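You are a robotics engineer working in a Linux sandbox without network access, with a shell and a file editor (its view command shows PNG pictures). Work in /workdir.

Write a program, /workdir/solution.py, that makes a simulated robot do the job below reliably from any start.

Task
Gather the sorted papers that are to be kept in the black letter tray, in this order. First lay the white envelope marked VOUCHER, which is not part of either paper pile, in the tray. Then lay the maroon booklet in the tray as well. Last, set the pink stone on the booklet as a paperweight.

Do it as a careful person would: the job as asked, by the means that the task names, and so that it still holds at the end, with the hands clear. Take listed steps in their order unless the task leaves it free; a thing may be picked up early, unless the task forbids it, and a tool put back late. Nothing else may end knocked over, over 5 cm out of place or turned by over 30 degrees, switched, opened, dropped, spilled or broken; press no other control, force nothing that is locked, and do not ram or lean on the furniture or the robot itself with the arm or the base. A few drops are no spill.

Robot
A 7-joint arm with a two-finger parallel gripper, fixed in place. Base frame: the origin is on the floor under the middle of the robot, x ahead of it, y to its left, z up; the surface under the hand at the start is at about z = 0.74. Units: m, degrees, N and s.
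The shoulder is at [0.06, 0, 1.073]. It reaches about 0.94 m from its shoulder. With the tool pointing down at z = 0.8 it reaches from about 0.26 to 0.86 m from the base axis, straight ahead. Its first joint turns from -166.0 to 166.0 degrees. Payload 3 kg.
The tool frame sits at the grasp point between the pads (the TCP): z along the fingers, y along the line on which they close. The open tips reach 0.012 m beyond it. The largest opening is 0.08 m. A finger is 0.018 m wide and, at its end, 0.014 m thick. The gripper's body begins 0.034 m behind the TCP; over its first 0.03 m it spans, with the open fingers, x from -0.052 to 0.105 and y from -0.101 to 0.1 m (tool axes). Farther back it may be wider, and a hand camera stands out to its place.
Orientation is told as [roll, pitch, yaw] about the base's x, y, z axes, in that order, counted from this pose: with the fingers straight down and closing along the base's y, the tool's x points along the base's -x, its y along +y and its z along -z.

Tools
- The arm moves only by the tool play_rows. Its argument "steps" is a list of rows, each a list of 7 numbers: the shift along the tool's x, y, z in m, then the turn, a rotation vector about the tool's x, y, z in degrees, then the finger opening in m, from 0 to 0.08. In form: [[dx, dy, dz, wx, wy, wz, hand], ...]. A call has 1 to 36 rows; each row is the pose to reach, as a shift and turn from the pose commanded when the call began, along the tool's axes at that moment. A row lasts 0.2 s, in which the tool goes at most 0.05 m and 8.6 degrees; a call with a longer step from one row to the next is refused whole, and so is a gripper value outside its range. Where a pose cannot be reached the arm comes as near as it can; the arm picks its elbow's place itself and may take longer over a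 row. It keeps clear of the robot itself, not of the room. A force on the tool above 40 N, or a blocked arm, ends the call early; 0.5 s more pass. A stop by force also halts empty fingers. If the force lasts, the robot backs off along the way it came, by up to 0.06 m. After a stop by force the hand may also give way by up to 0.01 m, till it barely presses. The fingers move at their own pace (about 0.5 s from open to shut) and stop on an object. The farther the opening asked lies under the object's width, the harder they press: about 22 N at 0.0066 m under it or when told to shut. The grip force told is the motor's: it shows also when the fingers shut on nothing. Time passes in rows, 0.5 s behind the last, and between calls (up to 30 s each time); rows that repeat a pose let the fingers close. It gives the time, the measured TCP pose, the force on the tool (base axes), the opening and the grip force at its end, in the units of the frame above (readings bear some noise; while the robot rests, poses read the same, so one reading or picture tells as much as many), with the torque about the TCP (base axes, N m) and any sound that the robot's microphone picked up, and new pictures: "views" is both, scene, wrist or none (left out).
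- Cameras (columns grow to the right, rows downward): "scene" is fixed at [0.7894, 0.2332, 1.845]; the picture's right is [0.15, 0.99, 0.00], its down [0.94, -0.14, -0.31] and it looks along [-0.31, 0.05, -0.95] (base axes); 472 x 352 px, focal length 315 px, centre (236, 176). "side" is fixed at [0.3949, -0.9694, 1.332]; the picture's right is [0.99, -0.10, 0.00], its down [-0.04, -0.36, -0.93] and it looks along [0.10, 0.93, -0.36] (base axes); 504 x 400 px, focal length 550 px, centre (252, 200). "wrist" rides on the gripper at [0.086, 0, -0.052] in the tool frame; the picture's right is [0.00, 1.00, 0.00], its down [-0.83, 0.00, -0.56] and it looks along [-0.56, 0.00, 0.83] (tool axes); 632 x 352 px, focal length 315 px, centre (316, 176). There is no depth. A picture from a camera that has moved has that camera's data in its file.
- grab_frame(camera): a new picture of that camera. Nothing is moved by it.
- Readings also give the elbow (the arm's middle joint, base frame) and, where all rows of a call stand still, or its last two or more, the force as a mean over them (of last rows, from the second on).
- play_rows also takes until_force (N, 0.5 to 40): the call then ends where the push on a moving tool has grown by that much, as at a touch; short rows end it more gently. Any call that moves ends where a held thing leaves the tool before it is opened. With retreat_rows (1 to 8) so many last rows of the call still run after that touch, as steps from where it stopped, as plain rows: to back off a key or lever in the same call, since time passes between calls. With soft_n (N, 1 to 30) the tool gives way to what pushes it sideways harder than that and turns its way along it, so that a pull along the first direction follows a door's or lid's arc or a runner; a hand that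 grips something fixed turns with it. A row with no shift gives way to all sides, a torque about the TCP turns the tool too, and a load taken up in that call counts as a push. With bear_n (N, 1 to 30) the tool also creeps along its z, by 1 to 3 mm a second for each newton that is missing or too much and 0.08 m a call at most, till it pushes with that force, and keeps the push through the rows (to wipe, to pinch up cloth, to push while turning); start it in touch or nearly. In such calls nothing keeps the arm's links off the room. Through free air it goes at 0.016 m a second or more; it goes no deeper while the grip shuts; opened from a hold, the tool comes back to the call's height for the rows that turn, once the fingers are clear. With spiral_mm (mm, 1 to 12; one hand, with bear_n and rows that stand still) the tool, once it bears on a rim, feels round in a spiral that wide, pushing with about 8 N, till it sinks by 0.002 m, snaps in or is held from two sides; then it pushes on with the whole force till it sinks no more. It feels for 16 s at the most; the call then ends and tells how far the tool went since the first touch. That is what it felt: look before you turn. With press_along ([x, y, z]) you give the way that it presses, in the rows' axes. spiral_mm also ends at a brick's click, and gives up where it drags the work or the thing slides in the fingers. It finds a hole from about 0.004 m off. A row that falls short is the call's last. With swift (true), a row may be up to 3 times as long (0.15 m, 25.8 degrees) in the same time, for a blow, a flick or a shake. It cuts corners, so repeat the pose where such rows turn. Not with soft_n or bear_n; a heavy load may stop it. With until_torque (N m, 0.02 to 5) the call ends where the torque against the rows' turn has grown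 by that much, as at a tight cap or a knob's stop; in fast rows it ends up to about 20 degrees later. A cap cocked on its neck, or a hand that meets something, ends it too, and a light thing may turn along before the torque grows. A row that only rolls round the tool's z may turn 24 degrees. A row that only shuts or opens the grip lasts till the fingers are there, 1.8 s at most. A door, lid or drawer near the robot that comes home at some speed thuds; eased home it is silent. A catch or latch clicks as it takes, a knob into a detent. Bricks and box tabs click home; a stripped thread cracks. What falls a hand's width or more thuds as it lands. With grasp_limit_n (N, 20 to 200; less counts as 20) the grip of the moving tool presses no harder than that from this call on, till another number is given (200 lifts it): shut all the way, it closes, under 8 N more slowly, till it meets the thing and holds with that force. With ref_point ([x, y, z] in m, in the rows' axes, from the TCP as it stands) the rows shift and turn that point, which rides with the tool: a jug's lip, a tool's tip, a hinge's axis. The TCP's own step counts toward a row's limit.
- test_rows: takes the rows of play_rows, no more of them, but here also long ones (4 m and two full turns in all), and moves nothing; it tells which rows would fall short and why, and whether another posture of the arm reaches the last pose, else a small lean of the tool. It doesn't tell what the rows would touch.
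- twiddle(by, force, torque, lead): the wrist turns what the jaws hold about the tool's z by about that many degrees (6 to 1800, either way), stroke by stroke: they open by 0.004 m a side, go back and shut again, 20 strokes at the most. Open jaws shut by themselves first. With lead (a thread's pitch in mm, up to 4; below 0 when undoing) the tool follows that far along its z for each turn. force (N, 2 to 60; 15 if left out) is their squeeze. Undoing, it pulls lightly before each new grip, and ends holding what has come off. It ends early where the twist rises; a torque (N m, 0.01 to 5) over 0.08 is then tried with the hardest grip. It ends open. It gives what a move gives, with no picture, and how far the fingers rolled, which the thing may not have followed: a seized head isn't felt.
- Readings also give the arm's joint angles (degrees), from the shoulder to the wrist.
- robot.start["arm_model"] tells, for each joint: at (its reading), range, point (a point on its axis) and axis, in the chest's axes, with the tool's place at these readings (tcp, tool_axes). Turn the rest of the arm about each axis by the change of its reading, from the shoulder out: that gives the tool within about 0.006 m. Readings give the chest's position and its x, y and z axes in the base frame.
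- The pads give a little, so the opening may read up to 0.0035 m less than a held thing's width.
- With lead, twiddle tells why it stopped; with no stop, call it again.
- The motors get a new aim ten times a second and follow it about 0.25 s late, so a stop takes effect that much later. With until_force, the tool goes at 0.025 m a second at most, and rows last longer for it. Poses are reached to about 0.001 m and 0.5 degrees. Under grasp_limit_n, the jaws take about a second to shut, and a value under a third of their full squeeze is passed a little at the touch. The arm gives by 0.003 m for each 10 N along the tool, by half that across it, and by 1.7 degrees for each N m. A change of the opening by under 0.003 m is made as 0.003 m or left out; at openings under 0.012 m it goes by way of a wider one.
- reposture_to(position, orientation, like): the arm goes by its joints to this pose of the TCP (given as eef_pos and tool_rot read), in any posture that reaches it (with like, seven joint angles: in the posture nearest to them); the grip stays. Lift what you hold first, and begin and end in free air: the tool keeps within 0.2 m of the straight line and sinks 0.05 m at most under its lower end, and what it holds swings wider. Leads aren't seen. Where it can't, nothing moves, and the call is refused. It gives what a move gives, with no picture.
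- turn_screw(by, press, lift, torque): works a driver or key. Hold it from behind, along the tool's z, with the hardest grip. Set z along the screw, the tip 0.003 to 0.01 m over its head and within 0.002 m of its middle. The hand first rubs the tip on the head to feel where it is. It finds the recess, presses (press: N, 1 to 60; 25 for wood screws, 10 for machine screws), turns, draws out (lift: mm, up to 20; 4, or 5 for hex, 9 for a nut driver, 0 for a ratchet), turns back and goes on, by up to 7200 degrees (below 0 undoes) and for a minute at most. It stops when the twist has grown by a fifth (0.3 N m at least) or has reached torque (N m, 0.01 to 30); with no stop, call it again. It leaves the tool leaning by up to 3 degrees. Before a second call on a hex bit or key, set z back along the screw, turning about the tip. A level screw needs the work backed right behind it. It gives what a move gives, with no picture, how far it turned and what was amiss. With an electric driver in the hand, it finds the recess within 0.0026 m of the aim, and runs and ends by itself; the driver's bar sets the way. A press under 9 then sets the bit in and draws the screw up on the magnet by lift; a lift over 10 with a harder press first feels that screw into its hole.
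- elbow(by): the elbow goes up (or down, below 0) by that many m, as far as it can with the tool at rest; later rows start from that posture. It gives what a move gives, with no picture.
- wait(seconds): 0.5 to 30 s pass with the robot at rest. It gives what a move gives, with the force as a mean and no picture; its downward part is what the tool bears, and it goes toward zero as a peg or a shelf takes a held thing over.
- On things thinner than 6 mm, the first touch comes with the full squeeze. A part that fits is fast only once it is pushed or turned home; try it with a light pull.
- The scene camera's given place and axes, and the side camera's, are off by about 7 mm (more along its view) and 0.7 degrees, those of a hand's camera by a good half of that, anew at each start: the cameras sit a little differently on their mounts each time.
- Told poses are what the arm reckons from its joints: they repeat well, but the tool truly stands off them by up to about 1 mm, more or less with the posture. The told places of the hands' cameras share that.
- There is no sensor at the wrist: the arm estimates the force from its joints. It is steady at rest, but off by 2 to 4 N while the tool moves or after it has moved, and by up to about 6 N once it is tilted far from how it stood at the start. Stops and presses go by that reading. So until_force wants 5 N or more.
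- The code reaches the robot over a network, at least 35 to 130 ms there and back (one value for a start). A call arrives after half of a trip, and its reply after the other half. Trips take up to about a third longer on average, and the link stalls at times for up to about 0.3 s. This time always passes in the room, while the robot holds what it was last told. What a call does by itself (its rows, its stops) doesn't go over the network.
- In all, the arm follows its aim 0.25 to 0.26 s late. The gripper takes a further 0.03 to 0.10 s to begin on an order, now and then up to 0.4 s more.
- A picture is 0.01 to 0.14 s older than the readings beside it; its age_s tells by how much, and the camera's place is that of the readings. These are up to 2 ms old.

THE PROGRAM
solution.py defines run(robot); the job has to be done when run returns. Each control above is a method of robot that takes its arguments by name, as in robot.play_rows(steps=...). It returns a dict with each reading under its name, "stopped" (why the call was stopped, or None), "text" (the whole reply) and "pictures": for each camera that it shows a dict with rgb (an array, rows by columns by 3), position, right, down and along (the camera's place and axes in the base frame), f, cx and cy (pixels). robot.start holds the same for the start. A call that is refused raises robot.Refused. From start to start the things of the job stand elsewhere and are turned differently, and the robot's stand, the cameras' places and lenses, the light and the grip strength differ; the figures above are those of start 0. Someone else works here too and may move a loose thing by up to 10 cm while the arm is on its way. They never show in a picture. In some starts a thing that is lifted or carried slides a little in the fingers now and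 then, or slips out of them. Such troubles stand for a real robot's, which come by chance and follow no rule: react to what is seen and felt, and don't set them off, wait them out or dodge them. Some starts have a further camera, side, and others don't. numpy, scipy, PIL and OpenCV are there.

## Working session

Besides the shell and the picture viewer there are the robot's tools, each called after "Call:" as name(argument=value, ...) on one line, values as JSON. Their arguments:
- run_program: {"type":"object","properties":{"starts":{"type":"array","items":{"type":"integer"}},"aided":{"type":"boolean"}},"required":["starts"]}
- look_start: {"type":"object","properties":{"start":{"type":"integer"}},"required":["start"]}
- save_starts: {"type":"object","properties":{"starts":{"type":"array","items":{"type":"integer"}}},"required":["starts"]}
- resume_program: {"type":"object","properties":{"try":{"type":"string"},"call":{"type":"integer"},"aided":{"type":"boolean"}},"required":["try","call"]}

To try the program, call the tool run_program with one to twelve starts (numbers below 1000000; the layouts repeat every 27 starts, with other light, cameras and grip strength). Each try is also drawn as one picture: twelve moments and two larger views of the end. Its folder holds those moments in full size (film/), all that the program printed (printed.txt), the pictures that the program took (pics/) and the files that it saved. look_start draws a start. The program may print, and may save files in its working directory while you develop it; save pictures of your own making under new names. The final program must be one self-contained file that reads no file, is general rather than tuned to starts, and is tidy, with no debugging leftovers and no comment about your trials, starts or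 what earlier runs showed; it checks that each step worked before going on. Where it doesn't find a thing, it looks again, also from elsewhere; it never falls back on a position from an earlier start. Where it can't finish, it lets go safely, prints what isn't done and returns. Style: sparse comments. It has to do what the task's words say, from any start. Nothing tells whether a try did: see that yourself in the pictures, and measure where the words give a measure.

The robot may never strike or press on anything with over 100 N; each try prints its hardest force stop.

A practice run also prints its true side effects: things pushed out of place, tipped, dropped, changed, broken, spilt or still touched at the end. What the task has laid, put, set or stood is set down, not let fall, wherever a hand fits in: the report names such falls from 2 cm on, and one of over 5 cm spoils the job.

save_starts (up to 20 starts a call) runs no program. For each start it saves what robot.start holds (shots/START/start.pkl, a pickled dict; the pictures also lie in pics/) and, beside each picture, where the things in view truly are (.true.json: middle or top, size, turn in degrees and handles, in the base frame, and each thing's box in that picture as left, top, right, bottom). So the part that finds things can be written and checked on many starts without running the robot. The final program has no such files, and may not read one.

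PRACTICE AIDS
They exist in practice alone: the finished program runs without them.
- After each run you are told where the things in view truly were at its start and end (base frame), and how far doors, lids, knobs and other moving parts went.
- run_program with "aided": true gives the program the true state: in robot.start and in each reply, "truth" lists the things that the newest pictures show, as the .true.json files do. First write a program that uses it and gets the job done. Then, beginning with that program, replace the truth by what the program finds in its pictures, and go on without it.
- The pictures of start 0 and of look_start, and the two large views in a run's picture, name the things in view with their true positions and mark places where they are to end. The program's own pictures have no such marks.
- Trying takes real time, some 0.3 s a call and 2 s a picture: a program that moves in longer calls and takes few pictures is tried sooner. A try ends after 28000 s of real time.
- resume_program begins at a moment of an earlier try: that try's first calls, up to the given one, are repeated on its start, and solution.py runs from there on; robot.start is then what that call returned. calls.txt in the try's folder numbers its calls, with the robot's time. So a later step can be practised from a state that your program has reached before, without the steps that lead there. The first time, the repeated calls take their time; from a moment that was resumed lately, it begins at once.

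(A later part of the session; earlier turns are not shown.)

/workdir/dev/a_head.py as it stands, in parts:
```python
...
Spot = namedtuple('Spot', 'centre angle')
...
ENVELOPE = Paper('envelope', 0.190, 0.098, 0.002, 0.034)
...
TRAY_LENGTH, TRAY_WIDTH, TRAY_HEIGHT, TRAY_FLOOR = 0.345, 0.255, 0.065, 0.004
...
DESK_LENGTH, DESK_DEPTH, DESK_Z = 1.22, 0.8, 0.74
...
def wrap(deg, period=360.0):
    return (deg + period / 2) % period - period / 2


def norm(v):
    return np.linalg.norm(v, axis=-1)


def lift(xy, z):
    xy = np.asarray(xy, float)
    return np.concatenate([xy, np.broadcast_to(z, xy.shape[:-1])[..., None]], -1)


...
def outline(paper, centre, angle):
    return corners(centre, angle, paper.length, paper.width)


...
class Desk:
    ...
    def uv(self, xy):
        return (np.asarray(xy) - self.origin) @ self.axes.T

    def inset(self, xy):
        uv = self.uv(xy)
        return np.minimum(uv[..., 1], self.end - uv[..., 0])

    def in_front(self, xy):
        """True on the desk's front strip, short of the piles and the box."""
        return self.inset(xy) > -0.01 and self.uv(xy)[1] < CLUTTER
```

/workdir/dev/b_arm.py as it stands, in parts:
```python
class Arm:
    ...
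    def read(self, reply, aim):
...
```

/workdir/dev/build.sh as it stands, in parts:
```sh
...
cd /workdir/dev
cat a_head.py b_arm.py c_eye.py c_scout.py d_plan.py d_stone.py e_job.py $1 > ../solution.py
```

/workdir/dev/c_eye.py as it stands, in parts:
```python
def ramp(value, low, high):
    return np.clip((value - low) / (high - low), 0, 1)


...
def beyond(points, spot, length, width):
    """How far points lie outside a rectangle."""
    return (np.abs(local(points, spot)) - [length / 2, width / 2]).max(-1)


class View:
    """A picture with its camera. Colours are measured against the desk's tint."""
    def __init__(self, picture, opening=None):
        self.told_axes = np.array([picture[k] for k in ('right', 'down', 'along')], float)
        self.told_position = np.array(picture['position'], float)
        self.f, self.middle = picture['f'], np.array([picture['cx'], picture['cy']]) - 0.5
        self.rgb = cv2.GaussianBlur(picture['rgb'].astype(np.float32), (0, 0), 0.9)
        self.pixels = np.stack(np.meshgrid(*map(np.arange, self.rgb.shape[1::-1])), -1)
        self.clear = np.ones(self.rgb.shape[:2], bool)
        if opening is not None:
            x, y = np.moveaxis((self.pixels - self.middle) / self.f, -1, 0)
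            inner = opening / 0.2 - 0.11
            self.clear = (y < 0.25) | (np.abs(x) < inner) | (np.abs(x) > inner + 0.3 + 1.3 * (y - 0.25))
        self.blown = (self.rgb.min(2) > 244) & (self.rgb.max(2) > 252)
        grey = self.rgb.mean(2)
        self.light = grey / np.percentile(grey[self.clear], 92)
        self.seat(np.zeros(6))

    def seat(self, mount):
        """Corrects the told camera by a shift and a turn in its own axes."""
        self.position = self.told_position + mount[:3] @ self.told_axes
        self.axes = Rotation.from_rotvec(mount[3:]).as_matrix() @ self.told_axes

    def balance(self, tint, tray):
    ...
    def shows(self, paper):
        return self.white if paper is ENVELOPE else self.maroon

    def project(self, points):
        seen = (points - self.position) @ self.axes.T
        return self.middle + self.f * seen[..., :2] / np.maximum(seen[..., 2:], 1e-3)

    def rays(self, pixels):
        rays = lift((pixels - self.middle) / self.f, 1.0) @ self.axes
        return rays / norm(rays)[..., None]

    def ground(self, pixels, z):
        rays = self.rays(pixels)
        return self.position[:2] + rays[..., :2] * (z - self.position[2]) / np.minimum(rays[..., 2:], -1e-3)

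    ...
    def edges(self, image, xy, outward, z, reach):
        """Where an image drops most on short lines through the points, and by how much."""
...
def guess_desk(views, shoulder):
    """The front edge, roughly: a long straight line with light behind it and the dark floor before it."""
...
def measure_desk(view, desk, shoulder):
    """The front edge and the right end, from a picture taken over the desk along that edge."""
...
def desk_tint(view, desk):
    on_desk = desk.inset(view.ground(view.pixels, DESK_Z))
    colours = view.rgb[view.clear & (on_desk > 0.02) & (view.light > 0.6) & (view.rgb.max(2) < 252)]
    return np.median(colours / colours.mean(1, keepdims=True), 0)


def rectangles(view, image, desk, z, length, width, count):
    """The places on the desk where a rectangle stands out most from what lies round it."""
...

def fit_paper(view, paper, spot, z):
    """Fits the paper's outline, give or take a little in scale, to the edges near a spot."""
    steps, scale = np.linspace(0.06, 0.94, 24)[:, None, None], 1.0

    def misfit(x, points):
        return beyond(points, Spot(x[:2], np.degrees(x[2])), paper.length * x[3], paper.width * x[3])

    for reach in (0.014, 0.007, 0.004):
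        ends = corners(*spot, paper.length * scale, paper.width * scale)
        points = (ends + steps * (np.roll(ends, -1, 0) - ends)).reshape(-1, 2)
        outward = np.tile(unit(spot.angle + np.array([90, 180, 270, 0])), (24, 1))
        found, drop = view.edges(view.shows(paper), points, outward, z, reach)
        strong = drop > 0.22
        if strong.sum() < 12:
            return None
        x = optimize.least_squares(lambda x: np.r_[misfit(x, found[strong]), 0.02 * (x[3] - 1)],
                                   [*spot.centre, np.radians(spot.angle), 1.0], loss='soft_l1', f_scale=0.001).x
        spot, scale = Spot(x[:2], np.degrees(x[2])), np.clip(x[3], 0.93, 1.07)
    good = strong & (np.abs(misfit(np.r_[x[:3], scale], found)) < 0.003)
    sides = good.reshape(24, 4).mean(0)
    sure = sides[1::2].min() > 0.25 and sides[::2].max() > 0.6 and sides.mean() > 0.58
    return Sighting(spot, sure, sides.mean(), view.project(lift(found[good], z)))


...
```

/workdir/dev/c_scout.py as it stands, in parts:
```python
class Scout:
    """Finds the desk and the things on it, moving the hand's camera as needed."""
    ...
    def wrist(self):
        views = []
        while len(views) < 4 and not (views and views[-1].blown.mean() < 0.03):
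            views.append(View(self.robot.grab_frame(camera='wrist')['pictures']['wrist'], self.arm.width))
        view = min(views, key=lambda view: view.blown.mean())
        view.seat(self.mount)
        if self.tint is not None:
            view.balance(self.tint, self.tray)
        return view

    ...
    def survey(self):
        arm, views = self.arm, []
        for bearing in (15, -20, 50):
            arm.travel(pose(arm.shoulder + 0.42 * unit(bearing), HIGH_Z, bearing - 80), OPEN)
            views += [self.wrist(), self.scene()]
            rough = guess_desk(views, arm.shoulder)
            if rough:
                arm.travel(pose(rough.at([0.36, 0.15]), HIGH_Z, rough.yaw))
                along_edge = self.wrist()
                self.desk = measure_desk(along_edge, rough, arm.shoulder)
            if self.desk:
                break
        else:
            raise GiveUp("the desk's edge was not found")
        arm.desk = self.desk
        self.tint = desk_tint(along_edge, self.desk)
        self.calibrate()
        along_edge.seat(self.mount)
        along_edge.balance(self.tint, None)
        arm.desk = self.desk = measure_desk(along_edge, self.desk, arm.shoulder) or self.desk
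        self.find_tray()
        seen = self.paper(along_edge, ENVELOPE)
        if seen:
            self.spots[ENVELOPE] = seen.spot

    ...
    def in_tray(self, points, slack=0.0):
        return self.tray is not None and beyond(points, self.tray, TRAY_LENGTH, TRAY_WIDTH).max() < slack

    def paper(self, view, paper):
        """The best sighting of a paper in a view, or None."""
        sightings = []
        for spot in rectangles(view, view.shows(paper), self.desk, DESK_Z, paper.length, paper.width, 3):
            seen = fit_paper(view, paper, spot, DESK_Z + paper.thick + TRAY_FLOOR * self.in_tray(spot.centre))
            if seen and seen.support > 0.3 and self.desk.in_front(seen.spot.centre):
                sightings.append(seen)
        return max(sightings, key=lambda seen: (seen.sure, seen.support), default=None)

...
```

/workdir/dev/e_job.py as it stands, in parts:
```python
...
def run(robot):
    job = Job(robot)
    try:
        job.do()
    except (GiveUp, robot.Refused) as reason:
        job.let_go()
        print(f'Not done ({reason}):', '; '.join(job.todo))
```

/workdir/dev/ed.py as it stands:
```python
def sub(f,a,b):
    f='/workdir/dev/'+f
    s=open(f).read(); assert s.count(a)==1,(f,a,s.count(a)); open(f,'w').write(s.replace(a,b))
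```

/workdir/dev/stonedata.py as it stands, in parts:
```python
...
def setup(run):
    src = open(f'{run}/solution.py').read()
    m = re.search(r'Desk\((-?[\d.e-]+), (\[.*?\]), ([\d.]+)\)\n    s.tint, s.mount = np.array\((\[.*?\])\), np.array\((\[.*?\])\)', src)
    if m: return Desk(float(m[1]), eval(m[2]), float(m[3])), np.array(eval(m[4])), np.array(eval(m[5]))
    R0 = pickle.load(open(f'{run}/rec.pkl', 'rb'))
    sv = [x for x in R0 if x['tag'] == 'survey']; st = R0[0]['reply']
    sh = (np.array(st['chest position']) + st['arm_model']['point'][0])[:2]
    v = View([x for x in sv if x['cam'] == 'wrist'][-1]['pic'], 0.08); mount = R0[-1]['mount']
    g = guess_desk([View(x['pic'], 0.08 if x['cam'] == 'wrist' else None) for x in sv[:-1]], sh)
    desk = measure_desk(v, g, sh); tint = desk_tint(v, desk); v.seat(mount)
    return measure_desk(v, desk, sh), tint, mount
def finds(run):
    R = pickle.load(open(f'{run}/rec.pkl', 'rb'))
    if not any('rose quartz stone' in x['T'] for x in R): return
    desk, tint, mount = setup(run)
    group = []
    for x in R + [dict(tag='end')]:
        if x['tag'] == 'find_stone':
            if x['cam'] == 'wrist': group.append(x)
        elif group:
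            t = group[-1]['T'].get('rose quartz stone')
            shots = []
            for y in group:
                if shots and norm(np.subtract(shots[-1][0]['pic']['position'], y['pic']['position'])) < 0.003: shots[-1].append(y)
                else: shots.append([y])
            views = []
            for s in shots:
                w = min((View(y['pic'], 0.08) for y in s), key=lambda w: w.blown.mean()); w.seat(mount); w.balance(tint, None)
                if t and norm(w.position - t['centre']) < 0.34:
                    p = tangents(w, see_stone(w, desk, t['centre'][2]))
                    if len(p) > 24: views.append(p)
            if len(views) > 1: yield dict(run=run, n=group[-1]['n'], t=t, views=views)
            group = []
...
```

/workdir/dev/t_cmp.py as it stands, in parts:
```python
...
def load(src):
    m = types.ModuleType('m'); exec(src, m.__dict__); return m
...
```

View /workdir/dev/sv.png

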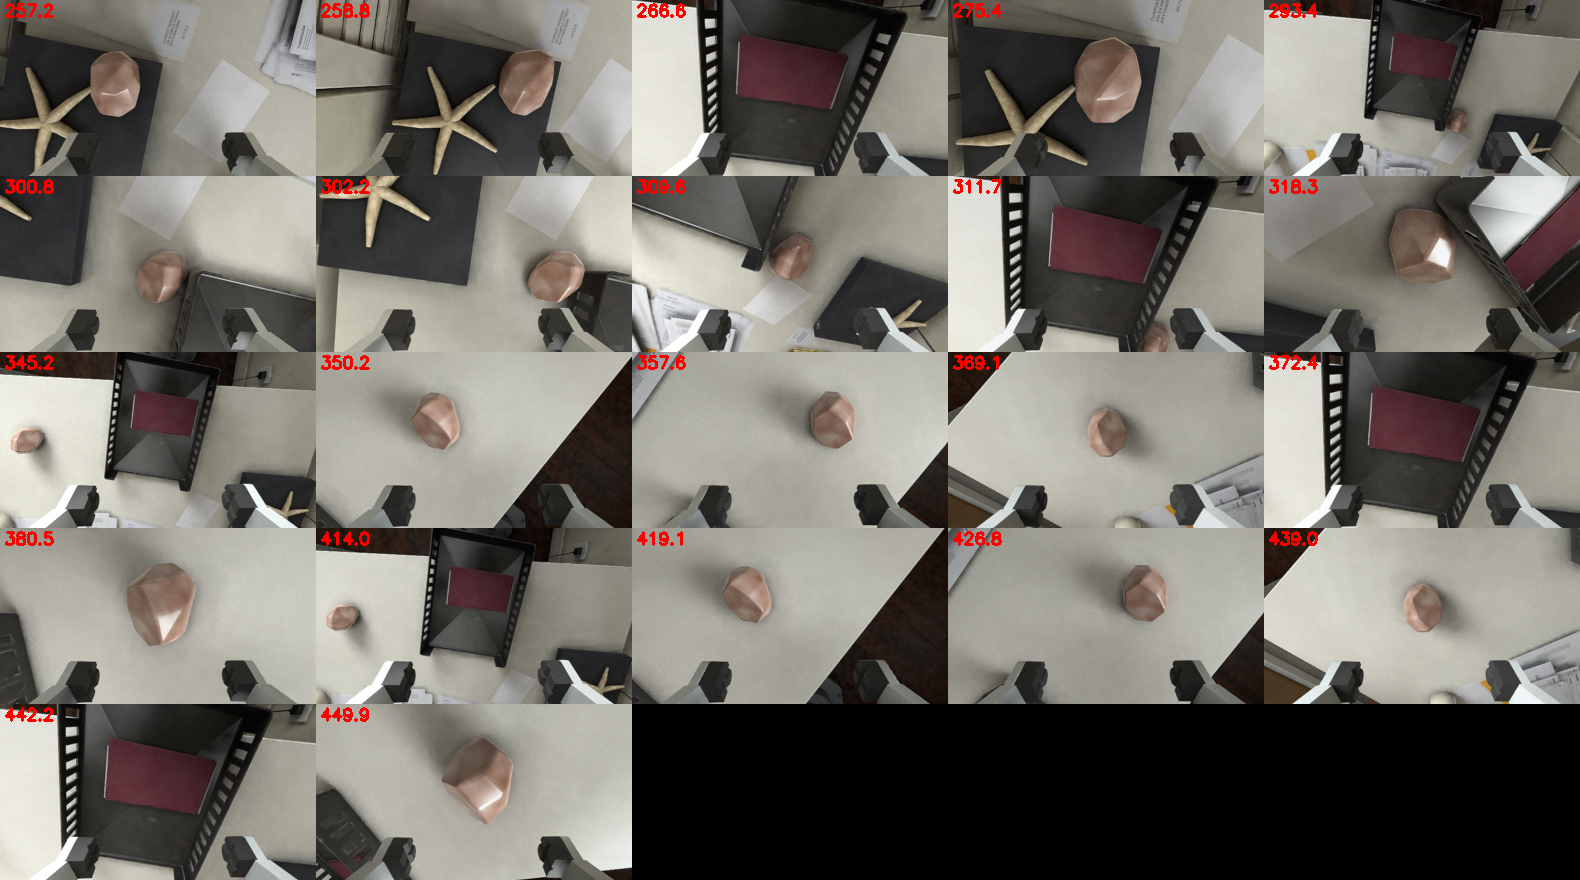

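Call:
run_program(starts=[224,225,226,227,228,229,230,231,232,233,234,235])

```text
start 224: the program ran to its end; ended at 166 s after 137 calls; force stops 0; side effects: none; picture: runs/079_start224/film.png
truly, at the start (base frame, m): voucher envelope middle [0.699, -0.046, 0.741], turned -95.0 degrees; letter tray top [0.278, 0.37, 0.744], turned 138.0 degrees; maroon booklet middle [0.552, 0.117, 0.742], turned 79.0 degrees; rose quartz stone middle [0.312, 0.746, 0.803], turned -40.0 degrees; letter tray middle [0.278, 0.37, 0.772], turned 138.0 degrees
truly, at the end (base frame, m): voucher envelope middle [0.698, -0.094, 0.741], turned -48.0 degrees; letter tray top [0.278, 0.37, 0.744], turned 138.0 degrees; maroon booklet middle [0.552, 0.117, 0.742], turned 79.0 degrees; rose quartz stone middle [0.312, 0.746, 0.803], turned -40.0 degrees; letter tray middle [0.278, 0.37, 0.772], turned 138.0 degrees; navy box lid middle [0.219, 0.737, 0.759], turned -47.0 degrees; dried starfish middle [0.205, 0.762, 0.783], turned 3.0 degrees; note sheet middle [0.418, 0.612, 0.74], its own corners [[0.33, 0.632, 0.74], [0.366, 0.538, 0.74], [0.506, 0.592, 0.74], [0.47, 0.685, 0.74]], 100% lying open
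truly, parts that move: button of the front black pen slides from 0 (shut) to 6 (open) mm: -0 at the start, -0 to -0 on the way, -0 at the end; button of the rear black pen slides from 0 (shut) to 6 (open) mm: -0 at the start, -0 to -0 on the way, -0 at the end; button of the side black pen slides from 0 (shut) to 6 (open) mm: -0 at the start, -0 to -0 on the way, -0 at the end; button of the blue pen slides from 0 (shut) to 6 (open) mm: -0 at the start, -0 to -0 on the way, -0 at the end; near louvred closet door turns from 0 (shut) to 75 (open) degrees: 0 at the start, 0 to 0 on the way, 0 at the end
Not done (the envelope was not found): the envelope is not in the tray; the booklet is not in the tray; the stone is not on the booklet

start 225: the program ran to its end; ended at 333 s after 186 calls; force stops 0; side effects: none; picture: runs/079_start225/film.png
truly, at the start (base frame, m): voucher envelope middle [0.775, 0.038, 0.741], turned -76.0 degrees; letter tray top [0.372, 0.367, 0.744], turned -47.0 degrees; maroon booklet middle [0.51, 0.132, 0.742], turned 16.0 degrees; rose quartz stone middle [0.312, 0.817, 0.803], turned -40.0 degrees; letter tray middle [0.372, 0.367, 0.772], turned -47.0 degrees
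truly, at the end (base frame, m): voucher envelope middle [0.339, 0.338, 0.745], turned 133.0 degrees; letter tray top [0.373, 0.367, 0.744], turned -47.0 degrees; maroon booklet middle [0.333, 0.332, 0.747], turned -137.0 degrees; rose quartz stone middle [0.33, 0.335, 0.778], turned -140.0 degrees; letter tray middle [0.373, 0.367, 0.772], turned -47.0 degrees
truly, parts that move: button of the front black pen slides from 0 (shut) to 6 (open) mm: -0 at the start, -0 to -0 on the way, -0 at the end; button of the side black pen slides from 0 (shut) to 6 (open) mm: -0 at the start, -0 to -0 on the way, -0 at the end; button of the rear black pen slides from 0 (shut) to 6 (open) mm: -0 at the start, -0 to -0 on the way, -0 at the end; button of the blue pen slides from 0 (shut) to 6 (open) mm: -0 at the start, -0 to -0 on the way, -0 at the end; top pages of the notebook turns from 0 (shut) to 178 (open) degrees: -0 at the start, -0 to -0 on the way, -0 at the end; near louvred closet door turns from 0 (shut) to 75 (open) degrees: 0 at the start, 0 to 0 on the way, 0 at the end

start 226: the program ran to its end; ended at 362 s after 196 calls; force stops 0; side effects: none; picture: runs/079_start226/film.png
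truly, at the start (base frame, m): voucher envelope middle [0.818, -0.115, 0.741], turned -142.0 degrees; letter tray top [0.36, 0.398, 0.744], turned -39.0 degrees; maroon booklet middle [0.595, 0.169, 0.742], turned 64.0 degrees; rose quartz stone middle [0.312, 0.746, 0.803], turned -40.0 degrees; letter tray middle [0.36, 0.398, 0.773], turned -39.0 degrees
truly, at the end (base frame, m): voucher envelope middle [0.336, 0.368, 0.745], turned -39.0 degrees; letter tray top [0.36, 0.398, 0.744], turned -39.0 degrees; maroon booklet middle [0.33, 0.362, 0.747], turned -129.0 degrees; rose quartz stone middle [0.328, 0.36, 0.778], turned -40.0 degrees; letter tray middle [0.36, 0.398, 0.772], turned -39.0 degrees
truly, parts that move: button of the front black pen slides from 0 (shut) to 6 (open) mm: -0 at the start, -0 to -0 on the way, -0 at the end; button of the rear black pen slides from 0 (shut) to 6 (open) mm: -0 at the start, -0 to -0 on the way, -0 at the end; button of the side black pen slides from 0 (shut) to 6 (open) mm: -0 at the start, -0 to -0 on the way, -0 at the end; button of the blue pen slides from 0 (shut) to 6 (open) mm: -0 at the start, -0 to -0 on the way, -0 at the end; top pages of the notebook turns from 0 (shut) to 178 (open) degrees: -0 at the start, -0 to -0 on the way, -0 at the end; near louvred closet door turns from 0 (shut) to 75 (open) degrees: 0 at the start, 0 to 0 on the way, 0 at the end

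start 227: the program ran to its end; ended at 359 s after 192 calls; force stops 0; side effects: none; picture: runs/079_start227/film.png
truly, at the start (base frame, m): voucher envelope middle [0.713, 0.004, 0.741], turned -124.0 degrees; letter tray top [0.358, 0.421, 0.744], turned 155.0 degrees; maroon booklet middle [0.654, 0.192, 0.742], turned -55.0 degrees; rose quartz stone middle [0.347, 0.782, 0.803], turned -40.0 degrees
truly, at the end (base frame, m): voucher envelope middle [0.344, 0.394, 0.745], turned 155.0 degrees; letter tray top [0.358, 0.421, 0.744], turned 155.0 degrees; maroon booklet middle [0.34, 0.386, 0.747], turned 65.0 degrees; rose quartz stone middle [0.341, 0.389, 0.778], turned -120.0 degrees; letter tray middle [0.358, 0.421, 0.772], turned 155.0 degrees
truly, parts that move: button of the front black pen slides from 0 (shut) to 6 (open) mm: -0 at the start, -0 to -0 on the way, -0 at the end; button of the rear black pen slides from 0 (shut) to 6 (open) mm: -0 at the start, -0 to -0 on the way, -0 at the end; button of the side black pen slides from 0 (shut) to 6 (open) mm: -0 at the start, -0 to -0 on the way, -0 at the end; button of the blue pen slides from 0 (shut) to 6 (open) mm: -0 at the start, -0 to -0 on the way, -0 at the end; top pages of the notebook turns from 0 (shut) to 178 (open) degrees: -0 at the start, -0 to -0 on the way, -0 at the end; near louvred closet door turns from 0 (shut) to 75 (open) degrees: 0 at the start, 0 to 0 on the way, 0 at the end

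start 228: the program ran to its end; ended at 318 s after 189 calls; force stops 0; side effects: none; picture: runs/079_start228/film.png
truly, at the start (base frame, m): voucher envelope middle [0.819, -0.184, 0.741], turned -96.0 degrees; letter tray top [0.34, 0.32, 0.744], turned 41.0 degrees; maroon booklet middle [0.722, 0.092, 0.742], turned 78.0 degrees; rose quartz stone middle [0.383, 0.746, 0.803], turned -40.0 degrees; letter tray middle [0.34, 0.32, 0.772], turned 41.0 degrees
truly, at the end (base frame, m): voucher envelope middle [0.309, 0.353, 0.745], turned 41.0 degrees; letter tray top [0.34, 0.32, 0.744], turned 41.0 degrees; maroon booklet middle [0.307, 0.36, 0.747], turned 131.0 degrees; rose quartz stone middle [0.304, 0.365, 0.778], turned -140.0 degrees; letter tray middle [0.34, 0.32, 0.772], turned 41.0 degrees
truly, parts that move: button of the front black pen slides from 0 (shut) to 6 (open) mm: -0 at the start, -0 to -0 on the way, -0 at the end; button of the side black pen slides from 0 (shut) to 6 (open) mm: -0 at the start, -0 to -0 on the way, -0 at the end; button of the blue pen slides from 0 (shut) to 6 (open) mm: -0 at the start, -0 to -0 on the way, -0 at the end; top pages of the notebook turns from 0 (shut) to 178 (open) degrees: -0 at the start, -0 to -0 on the way, -0 at the end; near louvred closet door turns from 0 (shut) to 75 (open) degrees: 0 at the start, 0 to 0 on the way, 0 at the end

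start 229: the program ran to its end; ended at 368 s after 220 calls; force stops 0; side effects: none; picture: runs/079_start229/film.png
truly, at the start (base frame, m): voucher envelope middle [0.843, -0.215, 0.741], turned -137.0 degrees; letter tray top [0.361, 0.239, 0.744], turned 53.0 degrees; maroon booklet middle [0.6, -0.052, 0.742], turned 140.0 degrees; rose quartz stone middle [0.348, 0.711, 0.803], turned -40.0 degrees; letter tray middle [0.361, 0.239, 0.772], turned 53.0 degrees
truly, at the end (base frame, m): voucher envelope middle [0.325, 0.265, 0.745], turned -127.0 degrees; letter tray top [0.361, 0.239, 0.744], turned 52.0 degrees; maroon booklet middle [0.321, 0.271, 0.747], turned -37.0 degrees; rose quartz stone middle [0.318, 0.266, 0.778], turned -40.0 degrees; letter tray middle [0.361, 0.239, 0.772], turned 52.0 degrees
truly, parts that move: button of the front black pen slides from 0 (shut) to 6 (open) mm: -0 at the start, -0 to -0 on the way, -0 at the end; button of the side black pen slides from 0 (shut) to 6 (open) mm: -0 at the start, -0 to -0 on the way, -0 at the end; button of the blue pen slides from 0 (shut) to 6 (open) mm: -0 at the start, -0 to -0 on the way, -0 at the end; top pages of the notebook turns from 0 (shut) to 178 (open) degrees: -0 at the start, -0 to -0 on the way, -0 at the end; near louvred closet door turns from 0 (shut) to 75 (open) degrees: 0 at the start, 0 to 0 on the way, 0 at the end

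start 230: the program ran to its end; ended at 275 s after 169 calls; force stops 0; side effects: none; picture: runs/079_start230/film.png
truly, at the start (base frame, m): voucher envelope middle [0.59, -0.024, 0.741], turned 146.0 degrees; letter tray top [0.383, 0.326, 0.744], turned -123.0 degrees; maroon booklet middle [0.677, 0.157, 0.742], turned 21.0 degrees; rose quartz stone middle [0.348, 0.782, 0.803], turned -40.0 degrees; letter tray middle [0.383, 0.326, 0.772], turned -123.0 degrees
truly, at the end (base frame, m): voucher envelope middle [0.346, 0.357, 0.745], turned -122.0 degrees; letter tray top [0.383, 0.326, 0.744], turned -123.0 degrees; maroon booklet middle [0.341, 0.359, 0.747], turned 148.0 degrees; rose quartz stone middle [0.338, 0.36, 0.778], turned -120.0 degrees; letter tray middle [0.383, 0.326, 0.772], turned -123.0 degrees
truly, parts that move: button of the front black pen slides from 0 (shut) to 6 (open) mm: -0 at the start, -0 to -0 on the way, -0 at the end; button of the side black pen slides from 0 (shut) to 6 (open) mm: -0 at the start, -0 to -0 on the way, -0 at the end; button of the rear black pen slides from 0 (shut) to 6 (open) mm: -0 at the start, -0 to -0 on the way, -0 at the end; button of the blue pen slides from 0 (shut) to 6 (open) mm: -0 at the start, -0 to -0 on the way, -0 at the end; top pages of the notebook turns from 0 (shut) to 178 (open) degrees: -0 at the start, -0 to -0 on the way, -0 at the end; near louvred closet door turns from 0 (shut) to 75 (open) degrees: 0 at the start, 0 to 0 on the way, 0 at the end

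start 231: the program ran to its end; ended at 327 s after 180 calls; force stops 0; side effects: none; picture: runs/079_start231/film.png
truly, at the start (base frame, m): voucher envelope middle [0.841, -0.085, 0.741], turned 149.0 degrees; letter tray top [0.445, 0.228, 0.744], turned -49.0 degrees; maroon booklet middle [0.652, 0.062, 0.742], turned -138.0 degrees; rose quartz stone middle [0.383, 0.746, 0.803], turned -40.0 degrees; letter tray middle [0.445, 0.228, 0.772], turned -49.0 degrees; note sheet middle [0.489, 0.612, 0.74], its own corners [[0.401, 0.631, 0.74], [0.437, 0.538, 0.74], [0.577, 0.592, 0.74], [0.541, 0.685, 0.74]], 100% lying open
truly, at the end (base frame, m): voucher envelope middle [0.431, 0.217, 0.745], turned -50.0 degrees; letter tray top [0.445, 0.228, 0.744], turned -49.0 degrees; maroon booklet middle [0.405, 0.194, 0.747], turned 40.0 degrees; rose quartz stone middle [0.403, 0.197, 0.778], turned -141.0 degrees; letter tray middle [0.445, 0.228, 0.772], turned -49.0 degrees
truly, parts that move: button of the front black pen slides from 0 (shut) to 6 (open) mm: -0 at the start, -0 to -0 on the way, -0 at the end; button of the rear black pen slides from 0 (shut) to 6 (open) mm: -0 at the start, -0 to -0 on the way, -0 at the end; button of the side black pen slides from 0 (shut) to 6 (open) mm: -0 at the start, -0 to -0 on the way, -0 at the end; button of the blue pen slides from 0 (shut) to 6 (open) mm: -0 at the start, -0 to -0 on the way, -0 at the end; top pages of the notebook turns from 0 (shut) to 178 (open) degrees: -0 at the start, -0 to -0 on the way, -0 at the end; near louvred closet door turns from 0 (shut) to 75 (open) degrees: 0 at the start, 0 to 0 on the way, 0 at the end

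start 232: the program ran to its end; ended at 340 s after 190 calls; force stops 1, the hardest at 40 N; side effects: none; picture: runs/079_start232/film.png
truly, at the start (base frame, m): voucher envelope middle [0.773, -0.159, 0.741], turned 58.0 degrees; letter tray top [0.381, 0.308, 0.744], turned -42.0 degrees; maroon booklet middle [0.603, 0.134, 0.742], turned 31.0 degrees; rose quartz stone middle [0.312, 0.746, 0.803], turned -40.0 degrees; letter tray middle [0.381, 0.308, 0.772], turned -42.0 degrees
truly, at the end (base frame, m): voucher envelope middle [0.354, 0.28, 0.745], turned -42.0 degrees; letter tray top [0.381, 0.308, 0.744], turned -42.0 degrees; maroon booklet middle [0.349, 0.273, 0.747], turned -132.0 degrees; rose quartz stone middle [0.348, 0.276, 0.778], turned -120.0 degrees; letter tray middle [0.381, 0.308, 0.772], turned -42.0 degrees
truly, parts that move: button of the front black pen slides from 0 (shut) to 6 (open) mm: -0 at the start, -0 to -0 on the way, -0 at the end; button of the rear black pen slides from 0 (shut) to 6 (open) mm: -0 at the start, -0 to -0 on the way, -0 at the end; button of the side black pen slides from 0 (shut) to 6 (open) mm: -0 at the start, -0 to -0 on the way, -0 at the end; button of the blue pen slides from 0 (shut) to 6 (open) mm: -0 at the start, -0 to -0 on the way, -0 at the end; closet side desk drawer slides from 0 (shut) to 300 (open) mm: 0 at the start, 0 to 0 on the way, 0 at the end; top pages of the notebook turns from 0 (shut) to 178 (open) degrees: -0 at the start, -0 to -0 on the way, -0 at the end; near louvred closet door turns from 0 (shut) to 75 (open) degrees: 0 at the start, 0 to 0 on the way, 0 at the end

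start 233: the program ran to its end; ended at 364 s after 203 calls; force stops 2, the hardest at 40 N; side effects: none; picture: runs/079_start233/film.png
truly, at the start (base frame, m): voucher envelope middle [0.685, -0.039, 0.741], turned 178.0 degrees; letter tray top [0.347, 0.346, 0.744], turned 163.0 degrees; maroon booklet middle [0.516, 0.058, 0.742], turned 140.0 degrees; rose quartz stone middle [0.312, 0.746, 0.803], turned -40.0 degrees; letter tray middle [0.347, 0.346, 0.772], turned 163.0 degrees
truly, at the end (base frame, m): voucher envelope middle [0.336, 0.306, 0.745], turned -17.0 degrees; letter tray top [0.347, 0.346, 0.744], turned 163.0 degrees; maroon booklet middle [0.333, 0.301, 0.747], turned 73.0 degrees; rose quartz stone middle [0.33, 0.303, 0.778], turned -112.0 degrees; letter tray middle [0.347, 0.346, 0.772], turned 163.0 degrees
truly, parts that move: button of the front black pen slides from 0 (shut) to 6 (open) mm: -0 at the start, -0 to -0 on the way, -0 at the end; button of the rear black pen slides from 0 (shut) to 6 (open) mm: -0 at the start, -0 to -0 on the way, -0 at the end; button of the side black pen slides from 0 (shut) to 6 (open) mm: -0 at the start, -0 to -0 on the way, -0 at the end; top pages of the notebook turns from 0 (shut) to 178 (open) degrees: -0 at the start, -0 to -0 on the way, -0 at the end; near louvred closet door turns from 0 (shut) to 75 (open) degrees: 0 at the start, 0 to 0 on the way, 0 at the end

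start 234: the program ran to its end; ended at 322 s after 180 calls; force stops 0; side effects: none; picture: runs/079_start234/film.png
truly, at the start (base frame, m): voucher envelope middle [0.817, 0.015, 0.741], turned 74.0 degrees; letter tray top [0.394, 0.367, 0.744], turned 137.0 degrees; maroon booklet middle [0.578, 0.11, 0.742], turned -174.0 degrees; rose quartz stone middle [0.348, 0.782, 0.803], turned -40.0 degrees; letter tray middle [0.394, 0.367, 0.772], turned 137.0 degrees
truly, at the end (base frame, m): voucher envelope middle [0.362, 0.334, 0.745], turned -42.0 degrees; letter tray top [0.394, 0.367, 0.744], turned 137.0 degrees; maroon booklet middle [0.356, 0.331, 0.747], turned 48.0 degrees; rose quartz stone middle [0.355, 0.333, 0.778], turned -140.0 degrees; letter tray middle [0.394, 0.367, 0.772], turned 137.0 degrees
truly, parts that move: button of the front black pen slides from 0 (shut) to 6 (open) mm: -0 at the start, -0 to -0 on the way, -0 at the end; button of the rear black pen slides from 0 (shut) to 6 (open) mm: -0 at the start, -0 to -0 on the way, -0 at the end; button of the blue pen slides from 0 (shut) to 6 (open) mm: -0 at the start, -0 to -0 on the way, -0 at the end; button of the side black pen slides from 0 (shut) to 6 (open) mm: -0 at the start, -0 to -0 on the way, -0 at the end; top pages of the notebook turns from 0 (shut) to 178 (open) degrees: -0 at the start, -0 to -0 on the way, -0 at the end; near louvred closet door turns from 0 (shut) to 75 (open) degrees: 0 at the start, 0 to 0 on the way, 0 at the end

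start 235: the program ran to its end; ended at 352 s after 192 calls; force stops 0; side effects: none; picture: runs/079_start235/film.png
truly, at the start (base frame, m): voucher envelope middle [0.801, -0.069, 0.741], turned -159.0 degrees; letter tray top [0.356, 0.353, 0.744], turned 140.0 degrees; maroon booklet middle [0.545, 0.084, 0.742], turned -44.0 degrees; rose quartz stone middle [0.383, 0.746, 0.803], turned -40.0 degrees; letter tray middle [0.356, 0.353, 0.772], turned 140.0 degrees; navy box lid middle [0.29, 0.737, 0.759], turned -47.0 degrees; dried starfish middle [0.276, 0.762, 0.783], turned 3.0 degrees; note sheet middle [0.489, 0.612, 0.74], its own corners [[0.401, 0.631, 0.74], [0.437, 0.538, 0.74], [0.577, 0.592, 0.74], [0.541, 0.685, 0.74]], 100% lying open
truly, at the end (base frame, m): voucher envelope middle [0.328, 0.326, 0.745], turned -41.0 degrees; letter tray top [0.356, 0.353, 0.744], turned 140.0 degrees; maroon booklet middle [0.321, 0.32, 0.747], turned -130.0 degrees; rose quartz stone middle [0.318, 0.322, 0.778], turned -130.0 degrees; letter tray middle [0.356, 0.353, 0.772], turned 140.0 degrees
truly, parts that move: button of the front black pen slides from 0 (shut) to 6 (open) mm: -0 at the start, -0 to -0 on the way, -0 at the end; button of the side black pen slides from 0 (shut) to 6 (open) mm: -0 at the start, -0 to -0 on the way, -0 at the end; button of the blue pen slides from 0 (shut) to 6 (open) mm: -0 at the start, -0 to -0 on the way, -0 at the end; top pages of the notebook turns from 0 (shut) to 178 (open) degrees: -0 at the start, -0 to -0 on the way, -0 at the end; near louvred closet door turns from 0 (shut) to 75 (open) degrees: 0 at the start, 0 to 0 on the way, 0 at the end
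```

```bash
cd /workdir && python3 - <<'E'
import glob, json, cv2, numpy as np
calls = [l.split() for l in open('/workdir/runs/079_start224/calls.txt')]
times = [c[1] for c in calls if c[3] == 'grab_frame']
allp = sorted(glob.glob('/workdir/runs/079_start224/pics/*.png'))
tiles = []
for f, t in zip(allp[len(allp) - len(times):], times):
    if float(t) < 45: continue
    im = cv2.resize(cv2.imread(f), (316, 176)); cv2.putText(im, t + ' ' + f.split('/')[-1][:5], (4, 16), 0, 0.5, (0, 0, 255), 1); tiles.append(im)
tiles = tiles[:20]
while len(tiles) % 4: tiles.append(tiles[0] * 0)
cv2.imwrite('/workdir/dev/sv.png', np.vstack([np.hstack(tiles[k:k + 4]) for k in range(0, len(tiles), 4)]))
E
```

```text
(no output)
```

View /workdir/dev/sv.png

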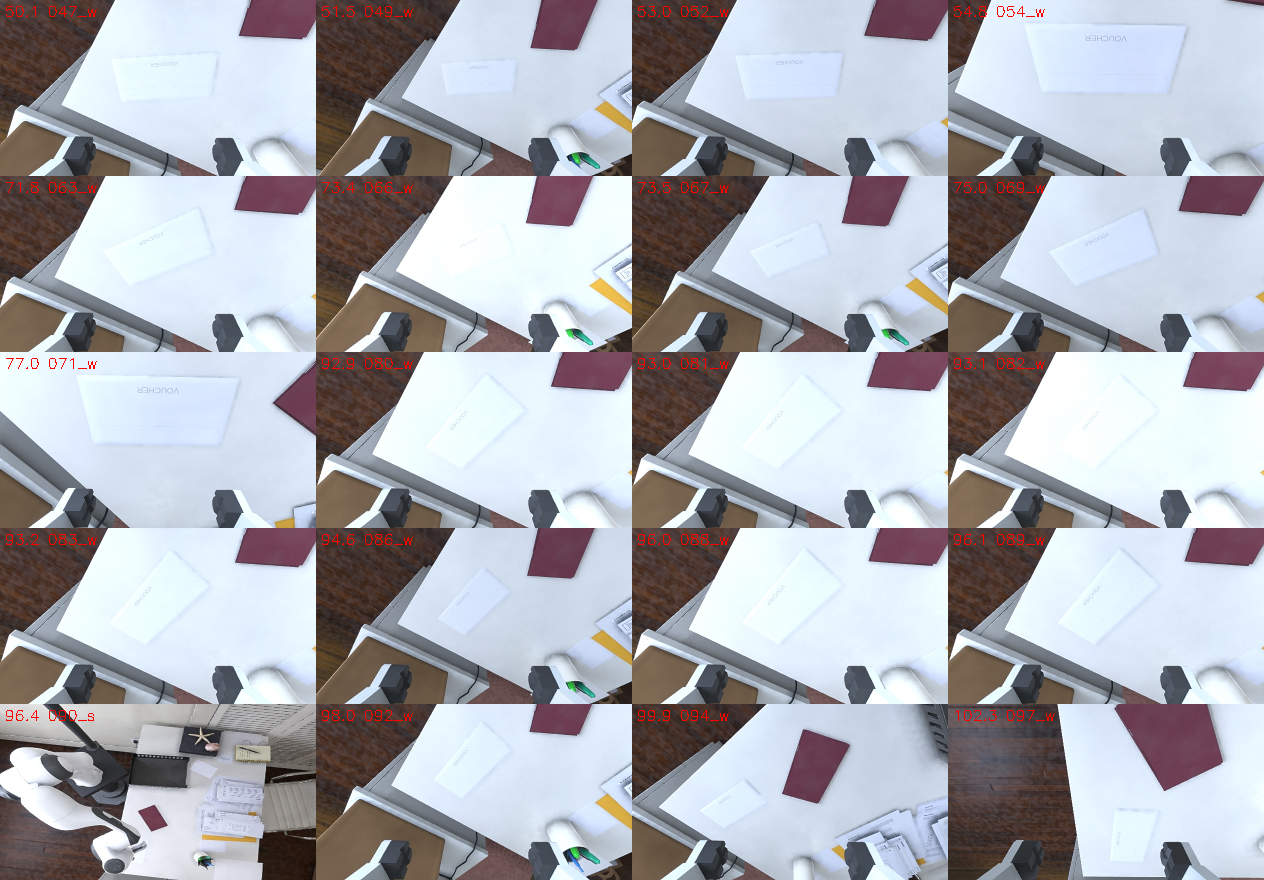

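```bash
cd /workdir && cat > dev/t_white.py <<'E'
import sys, glob, json, numpy as np, cv2
exec(''.join(open('/workdir/dev/%s.py' % n).read() for n in 'a_head b_arm c_eye c_scout'.split()))
def pic(f):
    p = json.load(open(f[:-3] + 'json')); p['rgb'] = cv2.imread(f)[..., ::-1].copy(); return p
if __name__ == '__main__':
    fs = sorted(glob.glob('/workdir/runs/079_start224/pics/*_wrist.png'))
    sh = np.array([0.06, 0.0]); vs = [View(pic(f), 0.08) for f in fs[1:5]]
    g = guess_desk(vs[:1], sh)
    for v, f in zip(vs[1:], fs[2:]):
        desk = measure_desk(v, g, sh)
        if desk: tint = desk_tint(v, desk); print(f[-13:], desk.yaw, desk.end, tint); break
    sc = Scout(None, None); sc.desk = desk
    spot = Spot(np.array([0.698, -0.094]), -48.0)
    for f in fs:
        n = int(f[-13:-10])
        if n < 80: continue
        v = View(pic(f), 0.08); v.balance(tint, None); b = beyond(v.ground(v.pixels, DESK_Z), spot, 0.19, 0.098)
        i, o = (b < -0.012) & v.clear, (b > 0.012) & (b < 0.03) & v.clear & (v.light > 0.6)
        if i.sum() < 300: continue
        s = sc.paper(v, ENVELOPE)
        print(n, 'in', np.median(v.rgb[i], 0).round(), 'out', np.median(v.rgb[o], 0).round(), 'white %.2f %.2f' % (np.median(v.white[i]), np.median(v.white[o])), 'blown %.2f clip %.2f' % (v.blown.mean(), (v.rgb.max(2) > 252).mean()), s and (bool(s.sure), round(s.support, 2), (1000 * (s.spot.centre - spot.centre)).round()))
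E
python3 dev/t_white.py
```

```text
005_wrist.png -45.65167255443067 0.6940000000000002 [0.9376504 0.9942943 1.068137 ]
80 in [239. 254. 255.] out [234. 248. 255.] white -0.21 0.16 blown 0.07 clip 0.55 None
81 in [240. 255. 255.] out [235. 249. 255.] white -0.26 0.08 blown 0.09 clip 0.56 None
82 in [249. 255. 255.] out [243. 255. 255.] white -0.40 -0.33 blown 0.27 clip 0.57 None
83 in [236. 253. 255.] out [231. 245. 255.] white -0.11 0.31 blown 0.03 clip 0.54 None
86 in [213. 228. 253.] out [209. 222. 239.] white 1.06 0.04 blown 0.00 clip 0.03 (True, np.float64(0.99), array([ 2., -3.]))
88 in [239. 254. 255.] out [233. 247. 255.] white -0.20 0.18 blown 0.07 clip 0.55 None
89 in [230. 246. 255.] out [225. 238. 254.] white 0.28 0.62 blown 0.01 clip 0.43 None
92 in [228. 245. 255.] out [223. 237. 254.] white 0.37 0.62 blown 0.01 clip 0.24 None
94 in [224. 241. 255.] out [219. 233. 252.] white 0.63 0.56 blown 0.00 clip 0.12 None
97 in [232. 249. 255.] out [227. 242. 255.] white 0.15 0.51 blown 0.00 clip 0.36 (False, np.float64(0.56), array([  55., -125.]))
99 in [233. 250. 255.] out [228. 241. 255.] white 0.10 0.51 blown 0.00 clip 0.39 None
102 in [240. 255. 255.] out [232. 246. 255.] white -0.25 0.24 blown 0.02 clip 0.22 (False, np.float64(0.46), array([-341.,  223.]))
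105 in [237. 253. 255.] out [232. 246. 255.] white -0.10 0.23 blown 0.00 clip 0.15 None
116 in [224. 241. 255.] out [215. 228. 246.] white 0.64 0.11 blown 0.00 clip 0.08 None
119 in [220. 236. 255.] out [219. 232. 250.] white 0.90 0.34 blown 0.00 clip 0.21 (False, np.float64(0.67), array([ 8., -7.]))
121 in [224. 240. 255.] out [219. 232. 249.] white 0.67 0.30 blown 0.01 clip 0.25 (False, np.float64(0.42), array([-61.,   4.]))
123 in [220. 236. 255.] out [219. 232. 250.] white 0.88 0.36 blown 0.00 clip 0.22 (False, np.float64(0.65), array([0., 1.]))
126 in [233. 250. 255.] out [228. 242. 255.] white 0.07 0.49 blown 0.02 clip 0.55 None
128 in [245. 255. 255.] out [235. 249. 255.] white -0.38 0.04 blown 0.01 clip 0.21 None
138 in [218. 234. 255.] out [215. 228. 245.] white 1.04 0.05 blown 0.00 clip 0.21 (True, np.float64(0.82), array([ 2., -3.]))
141 in [226. 242. 255.] out [221. 234. 252.] white 0.51 0.45 blown 0.01 clip 0.29 None
143 in [204. 220. 250.] out [200. 213. 231.] white 1.32 0.13 blown 0.00 clip 0.02 (True, np.float64(0.68), array([-2., -0.]))
145 in [232. 248. 255.] out [226. 239. 255.] white 0.18 0.62 blown 0.01 clip 0.50 None
148 in [250. 255. 255.] out [242. 255. 255.] white -0.40 -0.30 blown 0.05 clip 0.32 None
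149 in [255. 255. 255.] out [255. 255. 255.] white -0.40 -0.40 blown 0.30 clip 0.51 None
150 in [250. 255. 255.] out [242. 255. 255.] white -0.40 -0.30 blown 0.05 clip 0.32 None
151 in [235. 251. 255.] out [227. 242. 255.] white 0.02 0.51 blown 0.00 clip 0.16 None
```

```bash
cd /workdir/dev && python3 - <<'E'
from ed import sub
sub('c_eye.py', "        self.blown = (self.rgb.min(2) > 244) & (self.rgb.max(2) > 252)\n", "        self.blown = self.rgb.max(2) > 252\n")
sub('c_eye.py', '''        return self.white if paper is ENVELOPE else self.maroon
''', '''        return self.white if paper is ENVELOPE else self.maroon

    def cues(self, paper):
        """Images in which a paper may stand out, the best first."""
        yield self.shows(paper)
        if paper is ENVELOPE and self.blown.mean() > 0.02:
            # Where the desk's blue clips too, paper is only a little brighter than what lies round it.
            lit, level = ramp(self.light, 0.75, 0.85) * self.clear, np.log(self.rgb[..., :2] + 4).sum(2)
            around = cv2.GaussianBlur(level * lit, (0, 0), 30) / (cv2.GaussianBlur(lit, (0, 0), 30) + 1e-6)
            yield np.clip((level - around) / 0.05 + 0.3, -0.4, 1.4) * lit
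''')
sub('c_eye.py', "def fit_paper(view, paper, spot, z):", "def fit_paper(view, image, paper, spot, z):")
sub('c_eye.py', "view.edges(view.shows(paper), points, outward, z, reach)", "view.edges(image, points, outward, z, reach)")
sub('c_scout.py', '''        for spot in rectangles(view, view.shows(paper), self.desk, DESK_Z, paper.length, paper.width, 3):
            seen = fit_paper(view, paper, spot, DESK_Z + paper.thick + TRAY_FLOOR * self.in_tray(spot.centre))
            if seen and seen.support > 0.3 and self.desk.in_front(seen.spot.centre):
                sightings.append(seen)
''', '''        for image in view.cues(paper):
            for spot in rectangles(view, image, self.desk, DESK_Z, paper.length, paper.width, 3):
                z = DESK_Z + paper.thick + TRAY_FLOOR * self.in_tray(spot.centre)
                seen = fit_paper(view, image, paper, spot, z)
                if seen and seen.support > 0.3 and self.desk.in_front(seen.spot.centre):
                    sightings.append(seen)
''')
sub('c_scout.py', "views[-1].blown.mean() < 0.03", "views[-1].blown.mean() < 0.1")
sub('c_scout.py', "view = min(views, key=lambda view: view.blown.mean())", "view = min(views, key=lambda view: view.rgb.mean())")
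E
python3 t_white.py | sed -E 's/ in .*clip/ clip/; s/np.float64//; s/array//'
```

```text
005_wrist.png -45.65167255443067 0.6940000000000002 [0.9376504 0.9942943 1.068137 ]
80 clip 0.55 (True, (1.0), ([ 1., -6.]))
81 clip 0.56 (True, (0.99), ([ 1., -6.]))
82 clip 0.57 (True, (1.0), ([ 1., -5.]))
83 clip 0.54 (True, (1.0), ([ 1., -6.]))
86 clip 0.03 (True, (0.99), ([ 2., -3.]))
88 clip 0.55 (True, (1.0), ([ 0., -6.]))
89 clip 0.43 (True, (1.0), ([ 0., -6.]))
92 clip 0.24 (True, (1.0), ([ 1., -6.]))
94 clip 0.12 (True, (0.97), ([-1., -6.]))
97 clip 0.36 (True, (0.98), ([-2., -9.]))
99 clip 0.39 (False, (0.65), ([  4., -10.]))
102 clip 0.22 (False, (0.57), ([-7., -1.]))
105 clip 0.15 (False, (0.54), ([-317.,  193.]))
116 clip 0.08 None
119 clip 0.21 (False, (0.71), ([ 3., -9.]))
121 clip 0.25 (True, (1.0), ([ 0., -6.]))
123 clip 0.22 (True, (0.93), ([-1., -3.]))
126 clip 0.55 (True, (0.96), ([-2.,  0.]))
128 clip 0.21 None
138 clip 0.21 (True, (0.99), ([ 0., -6.]))
141 clip 0.29 (True, (1.0), ([ 0., -6.]))
143 clip 0.02 (True, (0.68), ([-2., -0.]))
145 clip 0.50 (True, (1.0), ([ 0., -6.]))
148 clip 0.32 None
149 clip 0.51 None
150 clip 0.32 None
151 clip 0.16 None
```

```bash
cd /workdir && cat > dev/t_white2.py <<'E'
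import sys, glob, pickle, numpy as np
sys.argv = sys.argv[:1]
exec(open('/workdir/dev/stonedata.py').read().split("def finds")[0])
from multiprocessing import Pool
cv2.setNumThreads(1)
def one(run):
    R = pickle.load(open(f'{run}/rec.pkl', 'rb')); desk, tint, mount = setup(run)
    sc = Scout(None, None); sc.desk = desk; out = []; last = None
    frames = [x for x in R if x['cam'] == 'wrist' and x['tag'] == 'find' and 'calibrate' not in x['stack']]
    cues = View.cues
    for x in frames[:14]:
        if last is not None and norm(np.subtract(x['pic']['position'], last)) < 0.003: continue
        last = x['pic']['position']
        def look(pic, tint, first):
            v = View(pic, 0.08); v.seat(mount); v.balance(tint, None)
            View.cues = (lambda s, p: [s.shows(p)]) if first else cues
            return sc.paper(v, ENVELOPE), v
        ref, v = look(x['pic'], tint, True); now, _ = look(x['pic'], tint, False)
        cast = np.array([0.94, 0.995, 1.07]); rgb = x['pic']['rgb'] / tint * cast
        on = (desk.inset(v.ground(v.pixels, DESK_Z)) > 0.02) & (v.light > 0.7)
        pic = dict(x['pic'], rgb=np.clip(rgb * 260 / np.median(rgb[on][:, 2]), 0, 255).round().astype(np.uint8))
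        old, _ = look(pic, cast, True); new, _ = look(pic, cast, False)
        f = lambda s: (np.nan,) * 4 if not (s and s.sure) else (*(1000 * (desk.uv(s.spot.centre) - desk.uv(ref.spot.centre))), wrap(s.spot.angle - ref.spot.angle, 180), 1) if ref and ref.sure else (999, 999, 0, 1)
        out.append((bool(ref and ref.sure), desk.uv(ref.spot.centre)[1] if ref else 9, *f(now), *f(old), *f(new), v.blown.mean(), int(run.split('start')[1]), x['n']))
    return out
with Pool(2) as p: A = np.array(sum(p.map(one, sorted(glob.glob('runs/063_*') + glob.glob('runs/058_*') + glob.glob('runs/057_*'))), []))
np.set_printoptions(suppress=True, precision=1, linewidth=160)
ok = A[:, 0] > 0; print('frames', len(A), 'with envelope', ok.sum(), 'clipped as is', (A[:, 14] > 0.02).sum(), '>0.1', (A[:, 14] > 0.1).sum())
for name, k in (('as is, new', 2), ('bright, old', 6), ('bright, new', 10)):
    for sub, s in (('mid', ok & (A[:, 1] > 0.055)), ('edge', ok & (A[:, 1] <= 0.055))):
        e = A[s, k:k + 3]; g = ~np.isnan(e[:, 0])
        print(name, sub, g.sum(), '/', s.sum(), 'mean', e[g].mean(0) if g.any() else '', 'p95', np.percentile(np.abs(e[g]), 95, 0) if g.any() else '', 'max', np.abs(e[g]).max(0) if g.any() else '')
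    print('   sure where the reference is not:', A[~ok & (A[:, k + 3] == 1)][:, [1, 15, 16]].tolist())
E
time OMP_NUM_THREADS=1 OPENBLAS_NUM_THREADS=1 python3 dev/t_white2.py | cut -c1-400
```

```text
frames 249 with envelope 161 clipped as is 50 >0.1 21
as is, new mid 111 / 111 mean [0. 0. 0.] p95 [0. 0. 0.] max [0. 0. 0.]
as is, new edge 50 / 50 mean [0. 0. 0.] p95 [0. 0. 0.] max [0. 0. 0.]
   sure where the reference is not: []
bright, old mid 21 / 111 mean [-0.2 -0.2 -0.1] p95 [1.1 1.3 0.3] max [1.3 1.4 0.8]
bright, old edge 0 / 50 mean  p95  max 
   sure where the reference is not: [[0.3761089168823378, 162.0, 28.0]]
bright, new mid 102 / 111 mean [ 1.1 -1.6  0.1] p95 [2.2 3.  0.7] max [2.8 4.  1.1]
bright, new edge 43 / 50 mean [ 1.5 -1.3 -0.3] p95 [2.4 2.3 0.9] max [2.9 2.6 0.9]
   sure where the reference is not: [[0.3761089168823378, 162.0, 28.0], [0.10137884088491796, 191.0, 128.0]]
real	2m31.510s
user	4m22.384s
sys	0m2.824s
```

```bash
cd /workdir && cat > dev/t_white3.py <<'E'
import sys, glob, pickle, numpy as np
exec(open('/workdir/dev/stonedata.py').read().split("def finds")[0])
tiles = []
for run, n in ((glob.glob('runs/05[78]_start162')[0], 28), (glob.glob('runs/063_start191')[0], 128)):
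    R = pickle.load(open(f'{run}/rec.pkl', 'rb')); desk, tint, mount = setup(run); sc = Scout(None, None); sc.desk = desk
    x = [x for x in R if x['n'] == n][0]; v = View(x['pic'], 0.08); v.seat(mount)
    cast = np.array([0.94, 0.995, 1.07]); rgb = x['pic']['rgb'] / tint * cast
    on = (desk.inset(v.ground(v.pixels, DESK_Z)) > 0.02) & (v.light > 0.7)
    pic = dict(x['pic'], rgb=np.clip(rgb * 260 / np.median(rgb[on][:, 2]), 0, 255).round().astype(np.uint8))
    v = View(pic, 0.08); v.seat(mount); v.balance(cast, None); s = sc.paper(v, ENVELOPE); im = pic['rgb'].copy()
    cv2.polylines(im, [v.project(lift(outline(ENVELOPE, *s.spot), DESK_Z)).round().astype(np.int32)], True, (255, 0, 0)); tiles.append(im); print(desk.uv(s.spot.centre), s.support)
cv2.imwrite('dev/sv.png', cv2.resize(np.hstack(tiles)[..., ::-1], None, fx=0.8, fy=0.8))
E
python3 dev/t_white3.py
```

```text
[0.59561759 0.0991836 ] 0.6145833333333334
[0.64544682 0.09162106] 0.625
```

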